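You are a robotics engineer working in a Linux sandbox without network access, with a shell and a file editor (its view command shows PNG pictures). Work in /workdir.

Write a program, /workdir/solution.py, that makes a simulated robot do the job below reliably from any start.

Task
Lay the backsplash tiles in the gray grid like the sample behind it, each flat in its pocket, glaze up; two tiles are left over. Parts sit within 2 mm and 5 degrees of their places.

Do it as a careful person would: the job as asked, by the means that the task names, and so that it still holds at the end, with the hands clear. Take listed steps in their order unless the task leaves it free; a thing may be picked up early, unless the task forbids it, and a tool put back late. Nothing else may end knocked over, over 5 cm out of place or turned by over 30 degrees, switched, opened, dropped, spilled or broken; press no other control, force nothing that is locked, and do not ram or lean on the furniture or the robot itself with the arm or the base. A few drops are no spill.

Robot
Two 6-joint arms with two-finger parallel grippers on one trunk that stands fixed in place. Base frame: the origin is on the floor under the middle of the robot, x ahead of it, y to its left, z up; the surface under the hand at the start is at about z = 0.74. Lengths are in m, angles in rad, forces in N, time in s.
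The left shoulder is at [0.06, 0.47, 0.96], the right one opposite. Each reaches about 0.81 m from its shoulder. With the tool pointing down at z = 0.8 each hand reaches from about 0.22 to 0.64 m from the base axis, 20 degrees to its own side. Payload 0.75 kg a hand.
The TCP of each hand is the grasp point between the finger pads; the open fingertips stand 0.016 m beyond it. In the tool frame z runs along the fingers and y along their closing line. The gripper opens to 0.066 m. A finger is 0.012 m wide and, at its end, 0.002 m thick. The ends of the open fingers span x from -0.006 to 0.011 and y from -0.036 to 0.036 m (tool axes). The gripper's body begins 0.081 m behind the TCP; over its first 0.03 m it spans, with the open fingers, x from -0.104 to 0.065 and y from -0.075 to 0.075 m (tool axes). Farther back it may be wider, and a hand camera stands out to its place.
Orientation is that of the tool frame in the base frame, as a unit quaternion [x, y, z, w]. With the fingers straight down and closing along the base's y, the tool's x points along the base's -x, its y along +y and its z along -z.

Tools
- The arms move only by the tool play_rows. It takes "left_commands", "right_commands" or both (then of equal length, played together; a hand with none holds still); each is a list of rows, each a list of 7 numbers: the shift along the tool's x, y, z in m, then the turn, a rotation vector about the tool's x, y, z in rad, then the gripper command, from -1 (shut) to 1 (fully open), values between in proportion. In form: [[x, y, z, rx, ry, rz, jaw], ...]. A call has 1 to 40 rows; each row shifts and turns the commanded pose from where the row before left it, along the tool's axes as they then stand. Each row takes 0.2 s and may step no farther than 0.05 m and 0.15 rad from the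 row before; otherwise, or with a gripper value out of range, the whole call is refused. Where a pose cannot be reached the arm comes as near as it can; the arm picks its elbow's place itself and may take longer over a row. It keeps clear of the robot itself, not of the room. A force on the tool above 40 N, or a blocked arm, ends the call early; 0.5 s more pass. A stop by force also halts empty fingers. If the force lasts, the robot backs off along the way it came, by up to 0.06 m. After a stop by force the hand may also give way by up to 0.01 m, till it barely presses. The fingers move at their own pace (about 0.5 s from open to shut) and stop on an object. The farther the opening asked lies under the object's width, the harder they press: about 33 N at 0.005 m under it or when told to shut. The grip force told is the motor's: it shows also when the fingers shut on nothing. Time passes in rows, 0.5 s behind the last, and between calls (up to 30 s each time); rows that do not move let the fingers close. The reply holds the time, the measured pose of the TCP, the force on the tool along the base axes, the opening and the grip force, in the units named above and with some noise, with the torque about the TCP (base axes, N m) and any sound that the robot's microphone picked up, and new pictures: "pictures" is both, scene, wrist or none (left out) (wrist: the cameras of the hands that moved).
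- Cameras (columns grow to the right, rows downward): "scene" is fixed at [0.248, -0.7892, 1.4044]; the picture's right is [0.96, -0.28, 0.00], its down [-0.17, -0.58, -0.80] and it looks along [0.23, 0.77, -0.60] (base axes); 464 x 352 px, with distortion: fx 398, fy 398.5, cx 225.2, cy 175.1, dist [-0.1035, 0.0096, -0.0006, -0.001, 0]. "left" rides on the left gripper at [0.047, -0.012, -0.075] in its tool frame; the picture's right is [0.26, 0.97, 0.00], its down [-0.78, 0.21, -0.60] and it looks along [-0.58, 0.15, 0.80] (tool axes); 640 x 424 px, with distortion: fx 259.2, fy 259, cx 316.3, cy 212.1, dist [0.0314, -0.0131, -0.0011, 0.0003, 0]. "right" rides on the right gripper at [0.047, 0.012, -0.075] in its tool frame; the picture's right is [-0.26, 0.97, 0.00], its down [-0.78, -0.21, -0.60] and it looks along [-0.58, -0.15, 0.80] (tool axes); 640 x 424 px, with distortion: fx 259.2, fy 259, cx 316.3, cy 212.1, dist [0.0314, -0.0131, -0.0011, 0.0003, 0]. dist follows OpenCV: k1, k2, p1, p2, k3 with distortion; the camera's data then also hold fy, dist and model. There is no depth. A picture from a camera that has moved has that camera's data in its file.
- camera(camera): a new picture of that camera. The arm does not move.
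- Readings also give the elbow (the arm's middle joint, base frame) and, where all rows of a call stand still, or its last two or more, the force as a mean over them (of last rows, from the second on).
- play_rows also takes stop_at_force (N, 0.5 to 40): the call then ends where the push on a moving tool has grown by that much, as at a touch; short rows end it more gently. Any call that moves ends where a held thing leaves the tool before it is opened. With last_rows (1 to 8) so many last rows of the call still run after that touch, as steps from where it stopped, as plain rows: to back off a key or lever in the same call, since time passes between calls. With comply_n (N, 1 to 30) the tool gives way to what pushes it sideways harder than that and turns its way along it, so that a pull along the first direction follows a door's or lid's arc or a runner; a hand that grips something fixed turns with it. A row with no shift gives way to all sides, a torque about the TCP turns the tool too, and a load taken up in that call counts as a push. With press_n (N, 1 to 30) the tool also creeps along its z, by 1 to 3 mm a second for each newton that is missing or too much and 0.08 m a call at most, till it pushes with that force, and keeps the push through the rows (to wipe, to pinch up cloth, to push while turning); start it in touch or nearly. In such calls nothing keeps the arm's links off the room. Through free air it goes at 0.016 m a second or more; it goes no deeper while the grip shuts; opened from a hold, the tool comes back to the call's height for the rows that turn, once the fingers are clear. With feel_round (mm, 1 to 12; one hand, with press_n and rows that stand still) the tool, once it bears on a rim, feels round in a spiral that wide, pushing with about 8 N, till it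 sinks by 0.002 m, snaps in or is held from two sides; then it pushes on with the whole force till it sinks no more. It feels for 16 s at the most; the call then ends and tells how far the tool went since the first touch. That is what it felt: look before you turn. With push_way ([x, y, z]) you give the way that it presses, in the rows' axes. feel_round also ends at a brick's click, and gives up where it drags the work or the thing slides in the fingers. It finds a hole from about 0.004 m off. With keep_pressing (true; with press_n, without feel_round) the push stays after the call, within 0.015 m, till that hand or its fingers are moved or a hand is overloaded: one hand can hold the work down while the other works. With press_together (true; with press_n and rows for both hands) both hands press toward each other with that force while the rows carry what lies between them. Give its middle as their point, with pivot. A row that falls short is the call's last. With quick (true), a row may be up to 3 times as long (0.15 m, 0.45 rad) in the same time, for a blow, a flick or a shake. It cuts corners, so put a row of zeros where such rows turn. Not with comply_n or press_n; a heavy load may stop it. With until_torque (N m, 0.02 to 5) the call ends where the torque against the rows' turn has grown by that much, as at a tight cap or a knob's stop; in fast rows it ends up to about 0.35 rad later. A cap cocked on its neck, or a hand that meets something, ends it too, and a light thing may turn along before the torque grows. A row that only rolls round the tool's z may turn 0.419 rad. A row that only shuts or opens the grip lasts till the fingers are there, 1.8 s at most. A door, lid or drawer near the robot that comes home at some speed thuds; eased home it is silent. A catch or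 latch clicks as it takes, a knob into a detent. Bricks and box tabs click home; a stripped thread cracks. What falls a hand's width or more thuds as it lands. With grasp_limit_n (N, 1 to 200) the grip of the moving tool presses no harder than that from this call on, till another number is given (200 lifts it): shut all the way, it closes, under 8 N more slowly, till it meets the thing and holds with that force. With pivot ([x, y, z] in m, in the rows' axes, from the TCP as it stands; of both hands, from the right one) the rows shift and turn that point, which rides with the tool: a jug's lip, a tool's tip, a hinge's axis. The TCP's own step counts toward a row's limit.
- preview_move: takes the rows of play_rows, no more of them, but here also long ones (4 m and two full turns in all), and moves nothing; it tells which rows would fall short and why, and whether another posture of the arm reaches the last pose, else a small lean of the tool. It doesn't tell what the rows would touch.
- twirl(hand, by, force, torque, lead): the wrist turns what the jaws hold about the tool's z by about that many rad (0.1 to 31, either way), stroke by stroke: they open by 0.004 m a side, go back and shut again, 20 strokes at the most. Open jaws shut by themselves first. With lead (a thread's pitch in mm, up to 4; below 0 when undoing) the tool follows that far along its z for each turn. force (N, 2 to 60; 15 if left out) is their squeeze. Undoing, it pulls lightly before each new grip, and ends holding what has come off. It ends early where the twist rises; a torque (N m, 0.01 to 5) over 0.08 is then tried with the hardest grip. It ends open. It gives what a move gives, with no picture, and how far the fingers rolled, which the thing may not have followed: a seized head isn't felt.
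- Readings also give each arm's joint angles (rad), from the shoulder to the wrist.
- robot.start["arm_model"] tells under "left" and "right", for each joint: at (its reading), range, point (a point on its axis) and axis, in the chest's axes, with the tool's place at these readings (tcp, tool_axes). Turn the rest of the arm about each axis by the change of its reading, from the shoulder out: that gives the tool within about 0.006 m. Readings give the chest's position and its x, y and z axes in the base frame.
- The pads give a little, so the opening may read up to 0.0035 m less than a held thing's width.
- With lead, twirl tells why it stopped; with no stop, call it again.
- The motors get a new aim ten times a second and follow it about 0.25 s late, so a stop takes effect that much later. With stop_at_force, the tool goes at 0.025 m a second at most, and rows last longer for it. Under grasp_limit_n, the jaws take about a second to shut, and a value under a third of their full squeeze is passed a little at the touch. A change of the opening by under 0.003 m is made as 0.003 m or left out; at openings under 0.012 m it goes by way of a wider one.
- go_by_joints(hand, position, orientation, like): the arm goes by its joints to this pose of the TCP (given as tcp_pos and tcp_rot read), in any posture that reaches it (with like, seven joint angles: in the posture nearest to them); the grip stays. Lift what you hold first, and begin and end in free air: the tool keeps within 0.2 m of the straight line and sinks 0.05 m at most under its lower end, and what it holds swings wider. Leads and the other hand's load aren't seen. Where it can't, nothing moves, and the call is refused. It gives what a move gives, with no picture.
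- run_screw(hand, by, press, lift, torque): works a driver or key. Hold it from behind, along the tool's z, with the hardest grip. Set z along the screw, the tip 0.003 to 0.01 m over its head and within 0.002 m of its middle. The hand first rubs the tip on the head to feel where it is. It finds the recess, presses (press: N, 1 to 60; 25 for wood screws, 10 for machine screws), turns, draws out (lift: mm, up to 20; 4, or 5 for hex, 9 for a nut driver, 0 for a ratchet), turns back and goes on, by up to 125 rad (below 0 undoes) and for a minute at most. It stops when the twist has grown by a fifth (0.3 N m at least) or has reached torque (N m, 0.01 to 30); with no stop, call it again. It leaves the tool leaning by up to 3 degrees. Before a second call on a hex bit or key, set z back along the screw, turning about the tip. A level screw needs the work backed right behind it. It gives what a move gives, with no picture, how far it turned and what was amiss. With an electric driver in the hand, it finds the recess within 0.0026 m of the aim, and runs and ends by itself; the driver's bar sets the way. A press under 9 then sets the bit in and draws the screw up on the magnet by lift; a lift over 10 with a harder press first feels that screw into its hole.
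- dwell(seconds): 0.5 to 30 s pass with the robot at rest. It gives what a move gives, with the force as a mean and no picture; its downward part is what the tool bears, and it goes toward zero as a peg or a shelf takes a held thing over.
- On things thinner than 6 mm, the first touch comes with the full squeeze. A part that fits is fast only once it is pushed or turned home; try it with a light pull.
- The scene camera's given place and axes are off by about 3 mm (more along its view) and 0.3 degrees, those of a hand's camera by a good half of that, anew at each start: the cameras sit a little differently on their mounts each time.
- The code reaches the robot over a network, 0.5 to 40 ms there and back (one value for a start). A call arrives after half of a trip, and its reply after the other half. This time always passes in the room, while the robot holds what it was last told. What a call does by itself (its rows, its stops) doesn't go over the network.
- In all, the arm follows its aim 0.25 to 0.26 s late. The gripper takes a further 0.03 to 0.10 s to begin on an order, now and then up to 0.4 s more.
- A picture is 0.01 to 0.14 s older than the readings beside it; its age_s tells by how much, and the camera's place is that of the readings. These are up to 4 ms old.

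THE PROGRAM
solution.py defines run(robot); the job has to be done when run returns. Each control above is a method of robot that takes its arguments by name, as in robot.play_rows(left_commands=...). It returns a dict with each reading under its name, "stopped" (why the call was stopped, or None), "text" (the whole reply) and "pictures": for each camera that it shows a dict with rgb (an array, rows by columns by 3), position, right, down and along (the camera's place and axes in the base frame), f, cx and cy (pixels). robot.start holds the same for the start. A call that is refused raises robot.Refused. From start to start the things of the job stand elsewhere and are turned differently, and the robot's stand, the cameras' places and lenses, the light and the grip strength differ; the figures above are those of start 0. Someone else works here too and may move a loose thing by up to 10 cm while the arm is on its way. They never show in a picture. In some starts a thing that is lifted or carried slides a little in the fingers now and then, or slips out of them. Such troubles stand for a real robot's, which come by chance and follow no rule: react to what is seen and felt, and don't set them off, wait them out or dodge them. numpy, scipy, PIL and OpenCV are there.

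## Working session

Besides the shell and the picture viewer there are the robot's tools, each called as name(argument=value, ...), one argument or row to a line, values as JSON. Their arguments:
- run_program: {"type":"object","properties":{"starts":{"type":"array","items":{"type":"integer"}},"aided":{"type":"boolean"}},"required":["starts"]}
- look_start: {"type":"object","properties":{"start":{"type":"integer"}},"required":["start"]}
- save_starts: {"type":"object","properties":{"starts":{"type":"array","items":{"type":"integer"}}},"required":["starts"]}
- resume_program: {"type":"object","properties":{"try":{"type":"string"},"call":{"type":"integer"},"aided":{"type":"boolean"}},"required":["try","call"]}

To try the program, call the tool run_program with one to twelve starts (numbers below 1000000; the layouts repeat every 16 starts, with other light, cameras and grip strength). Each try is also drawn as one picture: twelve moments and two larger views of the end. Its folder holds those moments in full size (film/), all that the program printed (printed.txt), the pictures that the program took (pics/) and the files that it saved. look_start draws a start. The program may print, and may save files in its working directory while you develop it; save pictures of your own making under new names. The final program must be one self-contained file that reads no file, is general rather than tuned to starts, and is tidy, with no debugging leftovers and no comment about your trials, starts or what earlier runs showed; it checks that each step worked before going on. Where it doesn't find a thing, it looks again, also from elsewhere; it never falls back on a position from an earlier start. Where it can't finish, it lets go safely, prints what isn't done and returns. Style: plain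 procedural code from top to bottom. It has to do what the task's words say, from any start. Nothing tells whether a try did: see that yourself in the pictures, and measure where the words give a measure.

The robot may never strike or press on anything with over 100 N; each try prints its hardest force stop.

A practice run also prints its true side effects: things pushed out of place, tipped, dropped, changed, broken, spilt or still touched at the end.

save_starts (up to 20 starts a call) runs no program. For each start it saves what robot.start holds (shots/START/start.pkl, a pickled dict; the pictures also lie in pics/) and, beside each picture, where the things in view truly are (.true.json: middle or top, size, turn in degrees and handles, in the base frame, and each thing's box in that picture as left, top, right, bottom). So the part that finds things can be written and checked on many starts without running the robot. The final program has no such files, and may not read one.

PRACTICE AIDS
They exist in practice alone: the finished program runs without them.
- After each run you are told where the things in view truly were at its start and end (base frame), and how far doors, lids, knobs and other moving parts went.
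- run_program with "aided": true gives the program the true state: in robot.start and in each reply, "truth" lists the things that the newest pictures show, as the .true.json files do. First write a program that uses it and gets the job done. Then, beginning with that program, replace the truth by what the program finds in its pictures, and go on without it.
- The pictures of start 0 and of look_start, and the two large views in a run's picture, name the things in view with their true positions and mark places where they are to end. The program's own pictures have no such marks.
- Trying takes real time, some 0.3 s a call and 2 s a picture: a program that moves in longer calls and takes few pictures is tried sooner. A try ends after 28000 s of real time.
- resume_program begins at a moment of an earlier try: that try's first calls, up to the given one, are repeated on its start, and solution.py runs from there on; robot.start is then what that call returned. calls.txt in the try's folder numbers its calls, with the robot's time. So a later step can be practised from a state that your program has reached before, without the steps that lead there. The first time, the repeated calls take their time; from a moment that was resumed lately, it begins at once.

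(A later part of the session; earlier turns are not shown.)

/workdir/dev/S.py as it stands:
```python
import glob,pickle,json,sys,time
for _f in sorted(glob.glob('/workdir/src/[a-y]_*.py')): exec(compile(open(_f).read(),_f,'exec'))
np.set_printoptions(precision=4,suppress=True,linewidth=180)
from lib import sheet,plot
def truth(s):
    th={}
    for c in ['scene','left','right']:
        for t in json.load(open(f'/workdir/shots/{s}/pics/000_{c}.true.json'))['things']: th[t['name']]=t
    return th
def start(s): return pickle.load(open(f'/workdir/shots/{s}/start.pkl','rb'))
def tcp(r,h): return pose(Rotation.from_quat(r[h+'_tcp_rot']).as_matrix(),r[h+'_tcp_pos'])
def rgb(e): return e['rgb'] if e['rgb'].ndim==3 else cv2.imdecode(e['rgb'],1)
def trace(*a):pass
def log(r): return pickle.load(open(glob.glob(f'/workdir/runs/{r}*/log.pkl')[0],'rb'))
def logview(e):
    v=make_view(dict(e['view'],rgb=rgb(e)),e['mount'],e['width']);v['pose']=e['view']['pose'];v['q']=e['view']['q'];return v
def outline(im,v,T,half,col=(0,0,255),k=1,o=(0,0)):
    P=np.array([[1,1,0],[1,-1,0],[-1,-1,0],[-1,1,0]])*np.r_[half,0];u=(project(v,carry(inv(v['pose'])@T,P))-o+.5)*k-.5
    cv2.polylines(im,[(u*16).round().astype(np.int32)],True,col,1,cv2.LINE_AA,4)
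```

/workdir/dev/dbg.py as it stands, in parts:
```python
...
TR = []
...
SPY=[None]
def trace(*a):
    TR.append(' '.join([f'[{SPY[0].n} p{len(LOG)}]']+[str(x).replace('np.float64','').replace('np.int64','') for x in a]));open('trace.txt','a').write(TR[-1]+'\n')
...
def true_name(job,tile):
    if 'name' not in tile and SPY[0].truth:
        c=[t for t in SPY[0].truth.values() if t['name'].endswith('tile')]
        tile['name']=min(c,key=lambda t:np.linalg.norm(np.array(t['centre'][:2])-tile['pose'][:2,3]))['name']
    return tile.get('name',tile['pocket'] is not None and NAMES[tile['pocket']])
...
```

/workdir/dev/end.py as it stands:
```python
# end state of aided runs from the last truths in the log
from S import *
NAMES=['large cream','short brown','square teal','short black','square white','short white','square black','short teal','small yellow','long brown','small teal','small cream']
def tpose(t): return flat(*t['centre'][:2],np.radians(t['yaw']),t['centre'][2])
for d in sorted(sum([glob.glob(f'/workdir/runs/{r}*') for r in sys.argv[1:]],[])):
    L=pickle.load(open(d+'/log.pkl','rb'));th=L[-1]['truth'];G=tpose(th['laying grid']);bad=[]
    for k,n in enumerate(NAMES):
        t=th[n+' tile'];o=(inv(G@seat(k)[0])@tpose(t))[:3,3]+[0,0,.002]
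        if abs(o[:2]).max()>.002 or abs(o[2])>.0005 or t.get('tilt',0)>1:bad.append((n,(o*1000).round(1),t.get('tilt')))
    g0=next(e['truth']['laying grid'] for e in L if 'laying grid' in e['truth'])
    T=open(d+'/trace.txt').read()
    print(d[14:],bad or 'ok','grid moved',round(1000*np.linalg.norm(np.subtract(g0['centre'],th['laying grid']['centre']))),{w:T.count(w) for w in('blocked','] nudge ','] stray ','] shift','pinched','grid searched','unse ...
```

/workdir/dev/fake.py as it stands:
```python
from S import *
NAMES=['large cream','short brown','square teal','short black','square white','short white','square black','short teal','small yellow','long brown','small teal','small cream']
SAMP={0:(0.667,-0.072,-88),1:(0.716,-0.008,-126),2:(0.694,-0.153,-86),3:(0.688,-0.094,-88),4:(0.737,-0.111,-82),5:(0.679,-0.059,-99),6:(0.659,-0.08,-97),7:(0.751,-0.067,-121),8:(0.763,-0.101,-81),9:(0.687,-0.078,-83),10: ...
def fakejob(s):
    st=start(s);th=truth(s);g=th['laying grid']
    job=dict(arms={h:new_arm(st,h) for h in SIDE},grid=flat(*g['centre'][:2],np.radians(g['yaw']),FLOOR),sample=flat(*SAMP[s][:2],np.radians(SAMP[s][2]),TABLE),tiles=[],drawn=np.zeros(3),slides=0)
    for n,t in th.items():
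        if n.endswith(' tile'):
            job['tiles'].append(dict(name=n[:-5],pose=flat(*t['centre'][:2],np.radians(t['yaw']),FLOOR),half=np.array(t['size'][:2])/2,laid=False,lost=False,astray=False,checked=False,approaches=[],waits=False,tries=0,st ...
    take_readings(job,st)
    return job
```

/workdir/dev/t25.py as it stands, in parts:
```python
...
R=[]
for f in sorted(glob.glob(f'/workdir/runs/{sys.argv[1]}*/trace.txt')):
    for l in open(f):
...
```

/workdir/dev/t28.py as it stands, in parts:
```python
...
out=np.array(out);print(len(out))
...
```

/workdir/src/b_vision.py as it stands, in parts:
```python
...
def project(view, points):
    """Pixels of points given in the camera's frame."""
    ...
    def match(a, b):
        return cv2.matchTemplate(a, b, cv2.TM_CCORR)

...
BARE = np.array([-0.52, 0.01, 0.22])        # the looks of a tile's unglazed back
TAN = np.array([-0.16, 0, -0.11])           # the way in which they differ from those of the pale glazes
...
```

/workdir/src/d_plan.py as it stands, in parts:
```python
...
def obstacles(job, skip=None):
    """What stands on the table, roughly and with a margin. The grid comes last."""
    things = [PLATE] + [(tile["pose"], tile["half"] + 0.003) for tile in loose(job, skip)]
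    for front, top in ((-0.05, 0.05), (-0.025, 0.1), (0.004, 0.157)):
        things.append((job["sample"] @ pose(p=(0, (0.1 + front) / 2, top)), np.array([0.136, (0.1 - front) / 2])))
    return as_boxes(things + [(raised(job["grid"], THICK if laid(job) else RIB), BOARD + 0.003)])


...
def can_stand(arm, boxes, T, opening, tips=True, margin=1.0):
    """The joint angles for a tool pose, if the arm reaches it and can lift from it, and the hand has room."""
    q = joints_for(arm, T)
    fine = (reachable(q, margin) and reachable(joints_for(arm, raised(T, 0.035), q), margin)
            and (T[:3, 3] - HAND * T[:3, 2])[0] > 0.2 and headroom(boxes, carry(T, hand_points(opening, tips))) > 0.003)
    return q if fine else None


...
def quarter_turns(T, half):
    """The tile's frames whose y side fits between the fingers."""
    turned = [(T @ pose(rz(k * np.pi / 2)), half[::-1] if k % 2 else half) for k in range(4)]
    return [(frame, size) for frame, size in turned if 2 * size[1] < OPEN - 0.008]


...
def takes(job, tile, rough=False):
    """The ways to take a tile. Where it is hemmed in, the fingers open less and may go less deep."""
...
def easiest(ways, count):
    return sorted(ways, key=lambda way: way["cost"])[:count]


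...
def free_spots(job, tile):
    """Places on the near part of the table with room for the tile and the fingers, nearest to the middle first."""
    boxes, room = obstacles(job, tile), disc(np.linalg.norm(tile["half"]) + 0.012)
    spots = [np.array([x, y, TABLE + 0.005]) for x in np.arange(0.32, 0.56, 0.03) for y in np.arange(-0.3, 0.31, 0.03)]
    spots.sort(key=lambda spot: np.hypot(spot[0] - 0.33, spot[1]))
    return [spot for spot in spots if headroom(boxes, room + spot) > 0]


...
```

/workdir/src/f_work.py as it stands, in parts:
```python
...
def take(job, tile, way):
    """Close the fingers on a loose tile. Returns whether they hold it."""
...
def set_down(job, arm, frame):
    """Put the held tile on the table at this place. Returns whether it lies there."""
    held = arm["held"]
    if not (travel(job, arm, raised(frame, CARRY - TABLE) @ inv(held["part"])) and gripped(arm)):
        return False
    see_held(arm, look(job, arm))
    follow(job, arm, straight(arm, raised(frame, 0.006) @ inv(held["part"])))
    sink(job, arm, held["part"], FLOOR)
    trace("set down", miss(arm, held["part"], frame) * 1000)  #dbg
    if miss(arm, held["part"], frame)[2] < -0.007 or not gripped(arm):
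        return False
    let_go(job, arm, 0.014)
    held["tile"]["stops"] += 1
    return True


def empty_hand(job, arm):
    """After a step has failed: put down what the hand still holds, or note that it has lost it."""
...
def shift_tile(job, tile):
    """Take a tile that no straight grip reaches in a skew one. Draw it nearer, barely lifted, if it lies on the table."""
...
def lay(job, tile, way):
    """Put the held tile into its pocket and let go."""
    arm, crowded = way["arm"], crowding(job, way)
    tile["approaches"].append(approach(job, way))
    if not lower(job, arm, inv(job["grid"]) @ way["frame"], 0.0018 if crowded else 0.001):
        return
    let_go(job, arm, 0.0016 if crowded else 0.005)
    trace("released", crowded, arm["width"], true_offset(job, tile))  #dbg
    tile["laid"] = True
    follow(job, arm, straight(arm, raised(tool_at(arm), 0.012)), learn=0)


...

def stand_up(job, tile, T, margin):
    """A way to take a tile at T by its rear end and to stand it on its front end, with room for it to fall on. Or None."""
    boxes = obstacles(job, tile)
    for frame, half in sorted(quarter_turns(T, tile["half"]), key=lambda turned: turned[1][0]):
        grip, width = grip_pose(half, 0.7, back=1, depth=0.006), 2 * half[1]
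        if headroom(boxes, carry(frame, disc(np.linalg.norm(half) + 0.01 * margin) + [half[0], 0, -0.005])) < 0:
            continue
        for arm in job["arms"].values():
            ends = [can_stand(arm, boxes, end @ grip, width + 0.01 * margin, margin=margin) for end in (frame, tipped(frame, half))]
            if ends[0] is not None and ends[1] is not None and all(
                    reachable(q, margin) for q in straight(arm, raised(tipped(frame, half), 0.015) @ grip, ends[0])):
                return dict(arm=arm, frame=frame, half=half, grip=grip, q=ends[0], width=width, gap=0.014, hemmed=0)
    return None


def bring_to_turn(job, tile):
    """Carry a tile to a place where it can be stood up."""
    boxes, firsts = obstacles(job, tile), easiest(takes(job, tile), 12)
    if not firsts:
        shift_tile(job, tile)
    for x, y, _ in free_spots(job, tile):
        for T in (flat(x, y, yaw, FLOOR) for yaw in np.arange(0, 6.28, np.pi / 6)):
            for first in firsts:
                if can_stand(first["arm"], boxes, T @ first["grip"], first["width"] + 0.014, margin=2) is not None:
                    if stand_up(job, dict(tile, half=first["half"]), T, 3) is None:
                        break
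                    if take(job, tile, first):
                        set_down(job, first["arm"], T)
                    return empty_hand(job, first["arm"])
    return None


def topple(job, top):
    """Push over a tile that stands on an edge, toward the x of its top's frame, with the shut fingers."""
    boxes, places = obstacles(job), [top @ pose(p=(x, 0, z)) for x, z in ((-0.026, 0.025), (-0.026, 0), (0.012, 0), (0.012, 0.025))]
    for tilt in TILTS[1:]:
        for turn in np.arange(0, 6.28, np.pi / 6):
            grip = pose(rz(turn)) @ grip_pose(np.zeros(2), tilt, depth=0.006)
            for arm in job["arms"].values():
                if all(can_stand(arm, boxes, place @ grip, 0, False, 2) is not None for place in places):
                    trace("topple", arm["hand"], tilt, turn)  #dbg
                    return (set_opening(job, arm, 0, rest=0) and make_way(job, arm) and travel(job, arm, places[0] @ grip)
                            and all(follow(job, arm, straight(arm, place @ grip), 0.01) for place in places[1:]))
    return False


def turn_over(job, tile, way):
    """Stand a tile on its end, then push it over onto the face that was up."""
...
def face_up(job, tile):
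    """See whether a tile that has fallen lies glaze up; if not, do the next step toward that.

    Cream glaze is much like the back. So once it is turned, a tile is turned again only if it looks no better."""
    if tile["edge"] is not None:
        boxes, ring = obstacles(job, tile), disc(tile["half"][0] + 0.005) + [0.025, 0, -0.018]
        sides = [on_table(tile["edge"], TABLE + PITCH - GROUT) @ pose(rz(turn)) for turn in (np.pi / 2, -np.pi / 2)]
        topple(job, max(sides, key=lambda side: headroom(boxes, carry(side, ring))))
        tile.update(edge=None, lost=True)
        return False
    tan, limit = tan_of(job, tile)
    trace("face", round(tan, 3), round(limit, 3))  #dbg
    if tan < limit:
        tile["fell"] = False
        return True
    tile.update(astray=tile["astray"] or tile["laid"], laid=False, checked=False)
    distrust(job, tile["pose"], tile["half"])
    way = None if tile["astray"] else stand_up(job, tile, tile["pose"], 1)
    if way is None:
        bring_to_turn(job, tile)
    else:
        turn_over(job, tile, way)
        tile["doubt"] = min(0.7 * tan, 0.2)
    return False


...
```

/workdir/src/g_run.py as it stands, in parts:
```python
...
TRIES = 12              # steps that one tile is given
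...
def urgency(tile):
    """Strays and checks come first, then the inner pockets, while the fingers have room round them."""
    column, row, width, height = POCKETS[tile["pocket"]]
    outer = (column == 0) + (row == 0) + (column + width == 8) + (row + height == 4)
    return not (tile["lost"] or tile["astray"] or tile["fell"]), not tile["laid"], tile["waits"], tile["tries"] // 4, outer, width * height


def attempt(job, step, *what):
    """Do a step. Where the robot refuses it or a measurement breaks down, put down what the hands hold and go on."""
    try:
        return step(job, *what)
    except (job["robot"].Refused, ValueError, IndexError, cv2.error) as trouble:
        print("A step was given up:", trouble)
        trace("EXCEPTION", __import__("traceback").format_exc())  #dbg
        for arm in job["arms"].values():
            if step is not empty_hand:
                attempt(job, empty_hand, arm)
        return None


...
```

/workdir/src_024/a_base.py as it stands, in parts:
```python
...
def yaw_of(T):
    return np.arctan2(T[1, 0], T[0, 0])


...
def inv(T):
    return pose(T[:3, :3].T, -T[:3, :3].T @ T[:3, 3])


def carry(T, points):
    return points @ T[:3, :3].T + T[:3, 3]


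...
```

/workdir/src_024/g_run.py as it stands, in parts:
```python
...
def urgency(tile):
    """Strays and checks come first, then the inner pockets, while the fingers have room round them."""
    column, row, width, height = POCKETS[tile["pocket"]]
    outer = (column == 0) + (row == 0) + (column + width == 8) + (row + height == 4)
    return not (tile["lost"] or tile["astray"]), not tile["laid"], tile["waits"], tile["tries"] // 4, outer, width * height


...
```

```bash
cd /workdir; cat > dev/ed.py <<'E'
def sub(p,*pairs):
    p='/workdir/src/'+p;s=open(p).read()
    for a,b in pairs:
        assert s.count(a)==1,(p,a,s.count(a))
        s=s.replace(a,b)
    open(p,'w').write(s)
def between(p,a,b,new):
    p='/workdir/src/'+p;s=open(p).read();i=s.index(a);j=s.index(b,i) if b else len(s)
    open(p,'w').write(s[:i]+new+s[j:])
E
cd dev; python - <<'E'
from ed import *
between('f_work.py','def bring_to_turn','def topple','''def turning_place(job, tile):
    """A way to take a tile and a place to set it down where it can be stood up, or None."""
    boxes, firsts = obstacles(job, tile), takes(job, tile)
    firsts = [way for arm in job["arms"].values() for way in easiest([way for way in firsts if way["arm"] is arm], 4)]
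    for x, y, _ in free_spots(job, tile):
        for T in (flat(x, y, yaw, FLOOR) for yaw in np.arange(0, 6.28, np.pi / 6)):
            first = next((way for way in firsts
                          if can_stand(way["arm"], boxes, T @ way["grip"], way["width"] + 0.014, margin=2) is not None), None)
            if first and stand_up(job, tile, T, first["half"], 3):
                return first, T
    return None


''')
sub('f_work.py',
('def stand_up(job, tile, T, margin):','def stand_up(job, tile, T, size, margin):'),
('quarter_turns(T, tile["half"]), key=lambda turned','quarter_turns(T, size), key=lambda turned'),
('''    way = None if tile["astray"] else stand_up(job, tile, tile["pose"], 1)
    if way is None:
        bring_to_turn(job, tile)
    else:
        turn_over(job, tile, way)
        tile["doubt"] = min(0.7 * tan, 0.2)
    return False
''','''    way = not tile["astray"] and stand_up(job, tile, tile["pose"], tile["half"], 1)
    move = not way and turning_place(job, tile)
    if way:
        turn_over(job, tile, way)
        tile["doubt"] = min(0.7 * tan, 0.2)
    elif move:
        if take(job, tile, move[0]):
            set_down(job, move[0]["arm"], move[1])
        empty_hand(job, move[0]["arm"])
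    else:
        shift_tile(job, tile)
    tile["lost"] = tile["lost"] or tile["astray"]
    return False
'''))
E
cat > t39.py <<'E'
from fake import *
for s in range(16):
    job=fakejob(s);out=[];t0=time.time()
    for t in job['tiles']:
        if t['pocket'] in (0,1,4,8,9,5):
            m=turning_place(job,t)
            w=m and stand_up(job,t,m[1],m[0]['half'],1)
            out.append(f"{t['pocket']}:"+('NONE' if not m else f"{m[1][0,3]:.2f},{m[1][1,3]:.2f},{w['arm']['hand'][0]}{np.degrees(yaw_of(w['frame'])):.0f}"))
    print(s,round(time.time()-t0),*out,flush=True)
E
python t39.py
```

```text
0 5 0:0.35,-0.09,r120 1:0.38,0.18,l90 4:0.35,0.30,l-120 5:0.38,-0.12,r-60 8:0.41,0.27,l30 9:NONE
1 3 0:NONE 1:0.35,0.30,l-120 4:0.35,0.30,l-120 5:0.35,-0.12,r120 8:NONE 9:NONE
2 3 0:0.35,-0.21,r150 1:0.35,0.24,l-150 4:0.35,0.24,l-150 5:NONE 8:0.38,0.24,l90 9:NONE
3 3 0:NONE 1:0.35,0.09,l-120 4:0.35,0.30,l-120 5:NONE 8:0.38,0.15,l60 9:NONE
4 4 0:0.35,-0.12,r120 1:0.35,0.03,l-150 4:0.35,0.03,l-150 5:0.35,-0.09,r120 8:0.38,-0.12,r-60 9:0.35,-0.09,r120
5 3 0:NONE 1:0.41,0.24,l60 4:0.35,0.30,l-120 5:0.35,-0.30,r120 8:0.38,0.24,l90 9:NONE
6 5 0:NONE 1:0.38,0.27,l60 4:NONE 5:NONE 8:0.41,0.24,l90 9:NONE
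7 7 0:0.35,-0.09,r120 1:0.35,0.21,l-150 4:0.47,0.30,l30 5:0.35,-0.09,r120 8:0.38,0.24,l-120 9:0.35,-0.09,r120
8 3 0:0.35,-0.12,r120 1:0.35,0.09,l-120 4:0.35,0.09,l-120 5:0.35,-0.12,r150 8:0.38,0.12,l60 9:NONE
9 4 0:0.35,-0.30,r120 1:0.35,0.09,l-120 4:0.35,0.06,l-150 5:0.35,-0.24,r150 8:0.38,0.21,l-120 9:NONE
10 2 0:0.35,-0.15,r150 1:0.35,0.06,l-150 4:0.35,0.06,l-150 5:0.35,0.06,l-150 8:0.38,0.12,l60 9:NONE
11 3 0:NONE 1:0.35,0.12,l-120 4:0.35,0.09,l-150 5:0.41,-0.30,r150 8:0.38,0.30,l60 9:NONE
12 4 0:0.35,-0.09,r120 1:0.35,0.09,l-120 4:0.35,0.15,l-120 5:0.35,-0.12,r120 8:0.38,0.12,l-120 9:NONE
13 3 0:0.35,-0.18,r120 1:0.35,0.15,l-120 4:NONE 5:0.35,-0.15,r120 8:0.38,0.18,l-120 9:0.35,-0.24,r120
14 5 0:0.35,-0.09,r120 1:0.35,0.09,l-120 4:0.35,0.09,l-120 5:0.35,-0.15,r90 8:0.35,0.15,l90 9:NONE
15 3 0:0.35,-0.18,r120 1:0.38,0.27,l60 4:0.41,0.18,l60 5:0.35,-0.21,r150 8:0.41,0.27,l30 9:0.35,-0.24,r120
```

```bash
cd /workdir/dev; python - <<'E'
from ed import *
sub('g_run.py',('(tile["lost"] or tile["astray"] or tile["fell"])','(tile["lost"] or tile["astray"])'))
sub('f_work.py',('''    else:
        shift_tile(job, tile)
    tile["lost"] = tile["lost"] or tile["astray"]
    return False
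''','''    elif tile["waits"]:
        shift_tile(job, tile)
    tile.update(lost=tile["lost"] or tile["astray"], waits=tile["waits"] or not (way or move))
    return False
'''))
E
cat > flip.py <<'E'

# practice: some tiles are turned glaze down or left on edge on purpose
import random
RND=random.Random();FORCE=set();ONEDGE=set();TRIES=20
_lay_tiles=lay_tiles
def lay_tiles(job):
    if 'picked' not in job:
        job['picked']=1;ks=[11,5,RND.choice([0,4]),RND.choice([1,3,7,8,10]),RND.choice([2,6,9,8,3])]
        job['wanted']=[t for t in job['wanted'] if t['pocket'] in ks]
        for t in job['wanted']:
            t['fell']=True;FORCE.add(t['pocket'])
            if t['half'][1]<.014 and RND.random()<.5:ONEDGE.add(t['pocket'])
    _lay_tiles(job)
_tan_of=tan_of
def tan_of(job,tile):
    r=_tan_of(job,tile);tilt=SPY[0].truth[true_name(job,tile)]['tilt']
    if tilt>170 and tile['pocket'] in FORCE:FORCE.discard(tile['pocket']);tile['doubt']=0;r=(r[0],max(.07,min(r[1],0.07) if np.linalg.norm(tile['looks']-BARE)<.25 else r[1]))
    trace('TAN',true_name(job,tile),tilt,np.round(r,3))
    CUR[0]=tile
    return (0.01,0) if tile['pocket'] in FORCE else r
CUR=[None]
_topple=topple
def topple(job,top):
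    t=CUR[0]
    if t and t['pocket'] in ONEDGE and top[2,3]<.77:
        ONEDGE.discard(t['pocket']);trace('LEFT ON EDGE',true_name(job,t));return True
    return _topple(job,top)
E
sh mk.sh dev/flip.py
```

```text
(no output)
```

run_program(
  starts=[100,104,111,108],
  aided=true,
)

```text
start 100: the program ran to its end; ended at 3491 s after 1723 calls; force stops 0; side effects: none; picture: runs/026_start100/film.png
truly, at the start (base frame, m): laying grid middle [0.585, -0.106, 0.748], turned -91.0 degrees; large cream tile middle [0.474, -0.295, 0.746], turned 11.0 degrees; short brown tile middle [0.446, 0.138, 0.746], turned 3.0 degrees; square teal tile middle [0.434, -0.043, 0.746], turned -89.0 degrees; short black tile middle [0.603, -0.322, 0.746], turned -97.0 degrees; square white tile middle [0.633, 0.092, 0.746], turned -90.0 degrees; short white tile middle [0.521, -0.455, 0.746], turned -31.0 degrees; square black tile middle [0.69, -0.3, 0.746], turned -87.0 degrees; short teal tile middle [0.533, 0.092, 0.746], turned 1.0 degrees; small yellow tile middle [0.472, 0.081, 0.746], turned -68.0 degrees; long brown tile middle [0.697, -0.389, 0.746], turned -118.0 degrees; small teal tile middle [0.506, -0.396, 0.746], turned -124.0 degrees; small cream tile middle [0.538, 0.18, 0.746], turned -101.0 degrees; mosaic sample middle [0.762, -0.107, 0.817], turned -80.0 degrees
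truly, at the end (base frame, m): laying grid middle [0.546, -0.121, 0.748], turned -103.0 degrees; large cream tile middle [0.474, -0.295, 0.746], turned 11.0 degrees; short brown tile middle [0.446, 0.138, 0.746], turned 3.0 degrees; square teal tile middle [0.434, -0.043, 0.746], turned -89.0 degrees; short black tile middle [0.603, -0.322, 0.746], turned -97.0 degrees; square white tile middle [0.528, -0.203, 0.758], turned 166.0 degrees; short white tile middle [0.541, -0.019, 0.758], turned -13.0 degrees; square black tile middle [0.69, -0.3, 0.746], turned -87.0 degrees; short teal tile middle [0.533, 0.092, 0.746], turned 1.0 degrees; small yellow tile middle [0.472, 0.081, 0.746], turned -68.0 degrees; long brown tile middle [0.502, -0.125, 0.758], turned -103.0 degrees; small teal tile middle [0.491, -0.18, 0.758], turned -103.0 degrees; small cream tile middle [0.376, 0.181, 0.752], turned 57.0 degrees; scrap tray middle [0.579, -0.563, 0.751], turned -91.0 degrees
The left arm was stopped: stopped in row 7 (left hand): the held thing left the tool; the commanded pose is now the measured one
Not done: no tile is seated in the pocket that begins in row 1, column 1 of the grid.
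Not done: no tile is seated in the pocket that begins in row 1, column 4 of the grid.
Not done: no tile is seated in the pocket that begins in row 1, column 5 of the grid.
Not done: no tile is seated in the pocket that begins in row 1, column 7 of the grid.
Not done: no tile is seated in the pocket that begins in row 3, column 2 of the grid.
Not done: no tile is seated in the pocket that begins in row 3, column 4 of the grid.
Not done: no tile is seated in the pocket that begins in row 3, column 6 of the grid.
Not done: no tile is seated in the pocket that begins in row 4, column 8 of the grid.
calls 1723 pics 399 real 1543 cpu 358

start 104: the program ran to its end; ended at 3146 s after 1658 calls; force stops 0; side effects: none; picture: runs/026_start104/film.png
truly, at the start (base frame, m): laying grid middle [0.539, -0.054, 0.748], turned -37.0 degrees; large cream tile middle [0.397, -0.25, 0.746], turned -22.0 degrees; short brown tile middle [0.368, 0.209, 0.746], turned -44.0 degrees; square teal tile middle [0.495, 0.129, 0.746], turned -89.0 degrees; short black tile middle [0.567, -0.344, 0.746], turned -34.0 degrees; square white tile middle [0.565, 0.14, 0.746], turned -87.0 degrees; short white tile middle [0.493, -0.403, 0.746], turned -18.0 degrees; square black tile middle [0.573, -0.247, 0.746], turned -91.0 degrees; short teal tile middle [0.497, 0.243, 0.746], turned -1.0 degrees; small yellow tile middle [0.432, 0.144, 0.746], turned -70.0 degrees; long brown tile middle [0.653, -0.284, 0.746], turned -74.0 degrees; small teal tile middle [0.419, -0.335, 0.746], turned -102.0 degrees; small cream tile middle [0.63, 0.281, 0.746], turned -101.0 degrees; small white tile middle [0.64, 0.225, 0.746], turned -90.0 degrees; square brown tile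 middle [0.665, 0.14, 0.746], turned -90.0 degrees
truly, at the end (base frame, m): laying grid middle [0.539, -0.054, 0.748], turned -37.0 degrees; large cream tile middle [0.5, 0.011, 0.758], turned 143.0 degrees; short brown tile middle [0.368, 0.209, 0.746], turned -44.0 degrees; square teal tile middle [0.495, 0.129, 0.746], turned -89.0 degrees; short black tile middle [0.631, -0.07, 0.758], turned 143.0 degrees; square white tile middle [0.565, 0.14, 0.746], turned -87.0 degrees; short white tile middle [0.444, -0.019, 0.758], turned -127.0 degrees; square black tile middle [0.573, -0.247, 0.746], turned -91.0 degrees; short teal tile middle [0.531, -0.066, 0.758], turned -36.0 degrees; small yellow tile middle [0.432, 0.144, 0.746], turned -70.0 degrees; long brown tile middle [0.653, -0.284, 0.746], turned -74.0 degrees; small teal tile middle [0.419, -0.335, 0.746], turned -102.0 degrees; small cream tile middle [0.592, -0.146, 0.758], turned -127.0 degrees; scrap tray middle [0.539, -0.524, 0.751], turned -93.0 degrees; tap handle middle [0.523, -0.66, 0.876], turned -90.0 degrees; brass ferrule middle [0.523, -0.66, 0.836], turned -90.0 degrees
Not done: no tile is seated in the pocket that begins in row 1, column 4 of the grid.
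Not done: no tile is seated in the pocket that begins in row 1, column 5 of the grid.
Not done: no tile is seated in the pocket that begins in row 2, column 7 of the grid.
Not done: no tile is seated in the pocket that begins in row 3, column 2 of the grid.
Not done: no tile is seated in the pocket that begins in row 3, column 6 of the grid.
Not done: no tile is seated in the pocket that begins in row 4, column 4 of the grid.
Not done: no tile is seated in the pocket that begins in row 4, column 7 of the grid.
calls 1658 pics 359 real 1344 cpu 235

start 111: the program ran to its end; ended at 3509 s after 1950 calls; force stops 0; side effects: none; picture: runs/026_start111/film.png
truly, at the start (base frame, m): laying grid middle [0.53, 0.001, 0.748], turned -93.0 degrees; large cream tile middle [0.332, -0.09, 0.746], turned -24.0 degrees; short brown tile middle [0.343, 0.255, 0.746], turned 29.0 degrees; square teal tile middle [0.392, 0.065, 0.746], turned -116.0 degrees; short black tile middle [0.432, -0.188, 0.746], turned -102.0 degrees; square white tile middle [0.432, 0.187, 0.746], turned -81.0 degrees; short white tile middle [0.356, -0.34, 0.746], turned -131.0 degrees; square black tile middle [0.508, -0.179, 0.746], turned 109.0 degrees; short teal tile middle [0.537, 0.194, 0.746], turned 20.0 degrees; small yellow tile middle [0.337, 0.195, 0.746], turned -75.0 degrees; long brown tile middle [0.575, -0.209, 0.746], turned -94.0 degrees; small teal tile middle [0.455, -0.26, 0.746], turned 153.0 degrees; small cream tile middle [0.501, 0.336, 0.746], turned 86.0 degrees
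truly, at the end (base frame, m): laying grid middle [0.519, 0.01, 0.748], turned -94.0 degrees; large cream tile middle [0.552, 0.077, 0.758], turned -94.0 degrees; short brown tile middle [0.343, 0.255, 0.746], turned 29.0 degrees; square teal tile middle [0.392, 0.065, 0.746], turned -116.0 degrees; short black tile middle [0.432, -0.188, 0.746], turned -102.0 degrees; square white tile middle [0.432, 0.187, 0.746], turned -81.0 degrees; short white tile middle [0.498, 0.109, 0.758], turned 176.0 degrees; square black tile middle [0.494, 0.067, 0.758], turned 176.0 degrees; short teal tile middle [0.504, 0.011, 0.758], turned 86.0 degrees; small yellow tile middle [0.337, 0.195, 0.746], turned -75.0 degrees; long brown tile middle [0.575, -0.209, 0.746], turned -94.0 degrees; small teal tile middle [0.455, -0.26, 0.746], turned 153.0 degrees; small cream tile middle [0.469, -0.085, 0.758], turned 86.0 degrees; scrap tray middle [0.47, -0.46, 0.751], turned -90.0 degrees; tap handle middle [0.473, -0.61, 0.876], turned -90.0 degrees; brass ferrule middle [0.473, -0.61, 0.836], turned -90.0 degrees
Not done: no tile is seated in the pocket that begins in row 1, column 4 of the grid.
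Not done: no tile is seated in the pocket that begins in row 1, column 5 of the grid.
Not done: no tile is seated in the pocket that begins in row 1, column 7 of the grid.
Not done: no tile is seated in the pocket that begins in row 2, column 7 of the grid.
Not done: no tile is seated in the pocket that begins in row 3, column 6 of the grid.
Not done: no tile is seated in the pocket that begins in row 4, column 4 of the grid.
Not done: no tile is seated in the pocket that begins in row 4, column 7 of the grid.
calls 1950 pics 407 real 1497 cpu 234

start 108: the program ran to its end; ended at 2054 s after 1182 calls; force stops 0; side effects: none; picture: runs/026_start108/film.png
truly, at the start (base frame, m): laying grid middle [0.501, -0.007, 0.748], turned -88.0 degrees; large cream tile middle [0.488, -0.191, 0.746], turned 1.0 degrees; short brown tile middle [0.51, 0.186, 0.746], turned 27.0 degrees; square teal tile middle [0.424, 0.184, 0.746], turned -64.0 degrees; short black tile middle [0.566, -0.314, 0.746], turned -110.0 degrees; square white tile middle [0.631, 0.108, 0.746], turned -112.0 degrees; short white tile middle [0.418, -0.326, 0.746], turned 12.0 degrees; square black tile middle [0.575, -0.203, 0.746], turned -81.0 degrees; short teal tile middle [0.559, 0.255, 0.746], turned 155.0 degrees; small yellow tile middle [0.435, 0.25, 0.746], turned -82.0 degrees; long brown tile middle [0.652, -0.319, 0.746], turned -80.0 degrees; small teal tile middle [0.458, -0.265, 0.746], turned 179.0 degrees; small cream tile middle [0.612, 0.328, 0.746], turned -165.0 degrees; small white tile middle [0.64, 0.275, 0.746], turned -90.0 degrees; square brown tile middle [0.665, 0.19, 0.746], turned -90.0 degrees
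truly, at the end (base frame, m): laying grid middle [0.501, -0.007, 0.748], turned -88.0 degrees; large cream tile middle [0.527, 0.063, 0.758], turned 92.0 degrees; short brown tile middle [0.51, 0.186, 0.746], turned 27.0 degrees; square teal tile middle [0.424, 0.184, 0.746], turned -64.0 degrees; short black tile middle [0.566, -0.314, 0.746], turned -110.0 degrees; square white tile middle [0.631, 0.108, 0.746], turned -112.0 degrees; short white tile middle [0.47, 0.09, 0.758], turned 2.0 degrees; square black tile middle [0.575, -0.203, 0.746], turned -81.0 degrees; short teal tile middle [0.487, -0.007, 0.758], turned 93.0 degrees; small yellow tile middle [0.435, 0.25, 0.746], turned -82.0 degrees; long brown tile middle [0.459, -0.023, 0.758], turned -88.0 degrees; small teal tile middle [0.458, -0.265, 0.746], turned 179.0 degrees; small cream tile middle [0.462, -0.106, 0.758], turned 2.0 degrees; scrap tray middle [0.52, -0.46, 0.751], turned -90.0 degrees; tap handle middle [0.523, -0.61, 0.876], turned -90.0 degrees; faucet bonnet middle [0.523, -0.61, 0.817], turned -90.0 degrees
Not done: no tile is seated in the pocket that begins in row 1, column 4 of the grid.
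Not done: no tile is seated in the pocket that begins in row 1, column 5 of the grid.
Not done: no tile is seated in the pocket that begins in row 1, column 7 of the grid.
Not done: no tile is seated in the pocket that begins in row 2, column 7 of the grid.
Not done: no tile is seated in the pocket that begins in row 3, column 2 of the grid.
Not done: no tile is seated in the pocket that begins in row 3, column 6 of the grid.
Not done: no tile is seated in the pocket that begins in row 4, column 7 of the grid.
calls 1182 pics 231 real 868 cpu 92
```

```bash
cd /workdir; cat > dev/t40.py <<'E'
from S import *
import re
for d in sorted(glob.glob(f'/workdir/runs/{sys.argv[1]}*')):
    print(d[14:]);out=[]
    for l in open(d+'/trace.txt'):
        m=re.match(r"\[(\d+) p(\d+)\] (TAN|LEFT ON EDGE|stood|topple|stray |set down|EXCEPTION|shift|released)(.*)",l)
        if not m:continue
        k,r=m[3],m[4].strip()
        out.append({'TAN':'\n  '+m[1]+' '+r.replace(' tile',''),'LEFT ON EDGE':'EDGE','stood':'stood'+str(np.round(np.array(re.findall(r'-?[\d.]+',r),float)[[0,4]]).astype(int)) if k=='stood' else '','topple':'topple','stray ':'stray:'+('no' if r.startswith('False') else 'yes')+r[r.rfind(',')+1:-1],'set down':'put','EXCEPTION':'EXC','shift':'shift','released':'LAID'}[k])
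    print(' '.join(out))
E
cd dev; python t40.py 026 | cut -c1-150
```

```text
026_start100

  87 small teal 0 [-0.23  0.37] put 
  120 small teal 0 [-0.33  0.37] stood[0 6] EDGE stray:yes 90 topple 
  179 small teal 0 [-0.29  0.37] stood[0 5] topple 
  219 small teal 180 [0.75 0.37] stood[0 0] topple 
  259 small teal 0 [-0.29  0.37] LAID 
  339 long brown 0 [-0.16  0.14] put 
  367 long brown 0 [-0.2   0.14] stood[ 0 12] topple 
  407 long brown 180 [0.3  0.14] 
  446 long brown 180 [0.28 0.14] put 
  477 square white 0 [-0.    0.11] put 
  506 square white 0 [0.   0.11] stood[ 1 -8] topple 
  551 square white 180 [0.21 0.07] stood[ 0 10] topple 
  597 square white 0 [-0.03  0.15] LAID 
  645 small cream 0 [0.01 0.08] put 
  676 small cream 0 [0.06 0.08] stood[ 0 -4] EDGE stray:no 90 stray:no 90 stray:yes 90 
  801 small cream 90 [-0.01  0.08] stray:no 90 stray:no 90 stray:no 90 stray:no 90 stray:no 90 stray:no 90 stray:yes 90 
  1018 small cream 90 [0.   0.08] stray:yes 90 topple stray:no 90 stray:no 90 stray:no 90 stray:no 90 stray:no 90 stray:no 90 
  1242 short white 0 [-0.02  0.11] 
  1266 short white 0 [-0.02  0.11] stood[ 1 -4] EDGE stray:yes 90 topple stray:no 90 stray:no 90 stray:no 90 stray:yes 90 topple 
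  1428 short white 0 [-0.01  0.11] stood[0 3] topple 
  1469 short white 180 [0.16 0.07] stood[0 2] topple 
  1512 short white 0 [-0.02  0.11] LAID 
  1570 long brown 180 [0.3  0.14] stood[0 2] topple 
  1616 long brown 0 [-0.23  0.2 ] LAID
026_start104

  83 short teal 0 [0.05 0.45] stood[ 2 -5] EDGE stray:yes 90 topple 
  134 short teal 0 [-0.09  0.45] put 
  166 short teal 0 [-0.    0.45] stood[ 0 -2] topple 
  208 short teal 180 [0.79 0.45] put 
  238 small cream 0 [-0.01  0.08] put 
  267 small cream 0 [-0.01  0.08] put 
  296 small cream 0 [-0.01  0.08] put 
  327 small cream 0 [-0.01  0.08] stood[ 1 -3] EDGE stray:yes 90 topple 
  381 small cream 180 [0.   0.07] put 
  412 short black 0 [-0.07  0.2 ] put 
  445 short black 0 [-0.1  0.2] put 
  479 short black 0 [-0.1  0.2] stood[ 1 -4] topple 
  525 short black 180 [0.32 0.2 ] put 
  553 short white 0 [-0.01  0.12] stood[ 1 -2] EDGE stray:no 90 stray:no 90 stray:no 90 stray:no 90 stray:no 90 stray:no 90 stray:no 90 stray:no 90 st
  881 short white 0 [-0.02  0.12] stood[1 3] topple 
  921 short white 180 [0.14 0.12] stood[  4 -11] topple stray:yes 0 
  963 short white 0 [-0.01  0.12] 
  1011 large cream 0 [0.04 0.12] put 
  1044 large cream 0 [0.05 0.12] stood[ 1 -5] topple 
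  1085 large cream 180 [0.15 0.12] put 
  1114 large cream 180 [0.16 0.12] put 
  1143 short teal 180 [0.79 0.45] put 
  1172 short teal 180 [0.8  0.45] put 
  1201 short teal 180 [0.77 0.45] stood[1 9] topple 
  1242 short teal 180 [-0.04  0.45] LAID LAID 
  1345 short black 180 [0.29 0.2 ] stood[ 1 12] topple 
  1388 short black 180 [-0.06  0.2 ] put LAID 
  1463 large cream 179 [0.2  0.12] stood[1 5] topple 
  1504 large cream 0 [0.07 0.14] LAID LAID
026_start108

  77 short teal 0 [0.24 0.52] put 
  108 short teal 0 [0.03 0.52] stood[ 1 -5] topple 
  157 short teal 180 [1.02 0.52] stood[0 6] topple 
  202 short teal 0 [0.04 0.52] LAID 
  252 long brown 0 [-0.24  0.19] 
  263 small cream 0 [-0.01  0.07] put 
  292 small cream 0 [0.   0.07] stood[0 0] EDGE stray:yes 90 topple 
  342 small cream 0 [-0.01  0.07] stood[1 6] topple 
  384 small cream 180 [0.1  0.07] put 
  417 short white 0 [-0.01  0.09] stood[0 7] EDGE stray:yes 90 topple 
  466 short white 180 [0.14 0.07] stood[ 1 -3] topple 
  508 short white 0 [-0.02  0.1 ] put 
  536 large cream 0 [0.03 0.07] put 
  565 large cream 0 [0.04 0.07] stood[0 1] topple 
  611 large cream 180 [0.14 0.07] put 
  640 large cream 180 [0.14 0.07] stood[0 6] topple 
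  685 large cream 0 [0.03 0.1 ] put 
  716 small cream 180 [0.11 0.07] stood[ 1 -8] topple 
  757 small cream 0 [-0.    0.08] put LAID LAID LAID 
  945 long brown 0 [-0.28  0.19] shift 
  979 long brown 0 [-0.19  0.19] put 
  1007 long brown 0 [-0.26  0.19] stood[ 0 10] topple 
  1056 long brown 180 [0.39 0.19] put 
  1085 long brown 180 [0.39 0.19] stood[0 8] topple 
  1132 long brown 0 [-0.28  0.2 ] LAID
026_start111

  77 short teal 0 [0.49 0.47] 
  91 short teal 0 [-0.    0.47] put 
  119 short teal 0 [-0.01  0.47] stood[ 1 -6] topple 
  160 short teal 180 [0.88 0.47] put 
  193 square black 0 [-0.03  0.24] put 
  224 square black 0 [-0.06  0.24] stood[ 1 -6] topple 
  264 square black 0 [0.43 0.24] put 
  292 square black 0 [0.41 0.24] stood[1 4] topple 
  334 square black 0 [-0.04  0.24] put 
  364 small cream 0 [-0.01  0.09] stood[1 5] EDGE stray:no 0 stray:no 0 stray:no 0 stray:no 0 stray:no 0 stray:no 0 stray:no 0 stray:no 0 stray:no 0 s
  698 small cream 0 [0.12 0.09] stood[1 1] topple 
  738 small cream 0 [0.   0.09] put 
  767 short white 0 [-0.01  0.13] put 
  795 short white 0 [-0.01  0.13] stood[ 0 -4] EDGE stray:yes 0 topple 
  845 short white 0 [0.01 0.13] put 
  876 large cream 0 [0.06 0.09] put 
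  909 large cream 0 [0.05 0.09] stood[ 1 11] topple 
  954 large cream 0 [0.16 0.09] put 
  988 large cream 0 [0.15 0.09] stood[1 5] topple 
  1032 large cream 0 [0.06 0.09] put 
  1064 short teal 179 [0.85 0.47] stood[1 0] topple 
  1107 short teal 0 [-0.01  0.47] LAID 
  1180 square black 0 [-0.05  0.24] put 
  1210 square black 0 [-0.01  0.24] stood[1 2] topple 
  1252 square black 180 [0.41 0.24] put 
  1280 short white 0 [0.01 0.13] stood[ 0 -1] topple 
  1321 short white 180 [0.19 0.13] stood[0 3] topple 
  1363 short white 0 [0.02 0.14] put LAID 
  1431 large cream 0 [0.05 0.09] stood[1 0] topple 
  1476 large cream 180 [0.16 0.07] put 
  1510 large cream 179 [0.15 0.09] stood[1 5] topple 
  1557 large cream 0 [0.06 0.1 ] put 
  1586 square black 180 [0.42 0.24] stood[0 6] topple 
  1627 square black 0 [-0.06  0.24] LAID LAID 
  1767 small cream 0 [-0.01  0.09] stood[ 1 -5] topple 
  1810 small cream 180 [0.13 0.07] stood[1 8] topple 
  1851 small cream 0 [-0.01  0.09] put LAID
```

```bash
cd /workdir/dev; python end.py 026 | sed 's/array([^)]*), //g' | cut -c1-330; cat > t41.py <<'E'
from S import *
ims=[];TR=[]
def trace(*a):TR.append(a)
for r in ('026_start100','026_start104','026_start111','026_start108'):
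    L=log(r);E=[e for e in pickle.load(open(f'/workdir/runs/{r}/events.pkl','rb')) if e['kind']=='stray']
    done=set()
    for e in E:
        t=e['truth'][e['name']]
        if e['name'] in done or e['T'] is not None: continue
        done.add(e['name']);print(r,e['n'],t,e['spot'])
        for i,P in e['views']:
            v=logview(L[i]);v['pose']=P;u=project(v,carry(inv(P),np.array([[*e['spot'][:2],.755]])))[0].astype(int);u=np.clip(u,[75,60],[565,364])
            ims.append(cv2.resize(v['colour'].astype(np.uint8)[u[1]-60:u[1]+60,u[0]-75:u[0]+75,::-1],None,fx=2,fy=2,interpolation=cv2.INTER_CUBIC))
while len(ims)%3:ims.append(ims[0]*0)
cv2.imwrite('m.png',np.vstack([np.hstack(ims[i:i+3]) for i in range(0,len(ims),3)]))
E
python t41.py; grep -A44 "LEFT ON EDGE short white" ../runs/026_start104/trace.txt | grep "stray" | tail -14 | cut -c1-150
```

```text
026_start100 [('large cream', 0), ('short brown', 0), ('square teal', 0), ('short black', 0), ('square black', 0), ('short teal', 0), ('small yellow', 0), ('small cream', 90)] grid moved 42 {'blocked': 2, '] stray ': 23, 'pinched': 1, 'unsettled': 5}
026_start104 [('short brown', 0), ('square teal', 0), ('square white', 0), ('square black', 0), ('small yellow', 0), ('long brown', 0), ('small teal', 0), ('small cream', 180)] grid moved 0 {'blocked': 1, '] stray ': 13, 'unsettled': 4}
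026_start108 [('short brown', 0), ('square teal', 0), ('short black', 0), ('square white', 0), ('square black', 0), ('small yellow', 0), ('small teal', 0)] grid moved 0 {'] stray ': 2, '] shift': 1, 'unsettled': 1}
026_start111 [('short brown', 0), ('square teal', 0), ('short black', 0), ('square white', 0), ('small yellow', 0), ('long brown', 0), ('small teal', 0)] grid moved 14 {'blocked': 2, '] stray ': 11, 'pinched': 1, 'unsettled': 4}
026_start100 708 {'name': 'small cream tile', 'centre': [0.376, 0.181, 0.752], 'size': [0.025, 0.025, 0.012], 'yaw': 57.0, 'tilt': 90, 'foot_top_z': [0.74, 0.765]} [0.3809 0.1929 0.752 ]
026_start100 1311 {'name': 'short white tile', 'centre': [0.52, -0.455, 0.752], 'size': [0.053, 0.025, 0.012], 'yaw': -31.0, 'tilt': 90, 'foot_top_z': [0.74, 0.765]} [ 0.4938 -0.3343  0.7662]
026_start104 579 {'name': 'short white tile', 'centre': [0.493, -0.402, 0.752], 'size': [0.053, 0.025, 0.012], 'yaw': -18.0, 'tilt': 90, 'foot_top_z': [0.74, 0.765]} [ 0.4978 -0.3942  0.752 ]
026_start111 396 {'name': 'small cream tile', 'centre': [0.501, 0.336, 0.746], 'size': [0.025, 0.025, 0.012], 'yaw': 86.0, 'tilt': 0, 'foot_top_z': [0.74, 0.752]} [0.5002 0.3224 0.752 ]
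[579 p123] stray? 0.54 [0.   0.63 0.48 0.  ] 0.21 [   21.22  -252.56     1.86   -11.22    76.92 -2894.7 ]
[579 p123] stray? 0.58 [0.67 0.63 0.67 0.43] 0.02 [  169.4   -304.39    13.13   -52.25   -48.26 -2810.46]
[579 p123] stray? 0.52 [0.61 0.47 0.67 0.43] 0.02 [  169.41  -304.51    13.02    -3.48  -373.91 -2779.52]
[579 p123] stray? 0.55 [0.67 0.6  0.67 0.37] 0.02 [  169.35  -304.34    13.07   -37.01  -137.58 -2805.78]
[579 p123] stray? 0.68 [0.33 0.   0.67 0.47] 0.06 [  37.68 -234.08    1.52   37.81   33.82 1822.6 ]
[579 p123] stray? 0.68 [0.33 0.   0.67 0.47] 0.06 [  37.8  -234.12    1.62   34.94   29.89 1823.1 ]
[579 p123] stray? 0.66 [0.33 0.   0.61 0.47] 0.06 [  37.92 -234.14    1.7    30.26   23.27 1824.15]
[579 p123] stray? 0.64 [0.33 0.   0.67 0.4 ] 0.06 [  37.86 -234.13    1.66   27.7    18.29 1816.51]
[579 p123] stray? 0.36 [0.33 0.03 0.61 0.  ] 0.06 [  31.64 -242.59   10.58  -48.79   44.94 1825.32]
[579 p123] stray? 0.44 [0.33 0.   0.33 0.33] 0.06 [  50.35 -243.85   18.18  -55.34  137.55 1873.04]
[579 p123] stray? 0.17 [0.   0.   0.33 0.  ] 0.07 [   30.2   -239.75    23.36   -54.69   -13.57 -2891.65]
[579 p123] stray? 0.53 [0.   0.63 0.61 0.  ] 0.07 [   22.29  -259.62     1.08   -14.22   -27.65 -2890.58]
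[579 p123] stray? 0.48 [0.33 0.   0.22 0.33] 0.06 [   43.28  -249.94    43.72  -256.04  -422.05 -2573.15]
[579 p123] stray False ('TRUE', array([ 172.7, -305.6,    6. ]), 332, 90)
```

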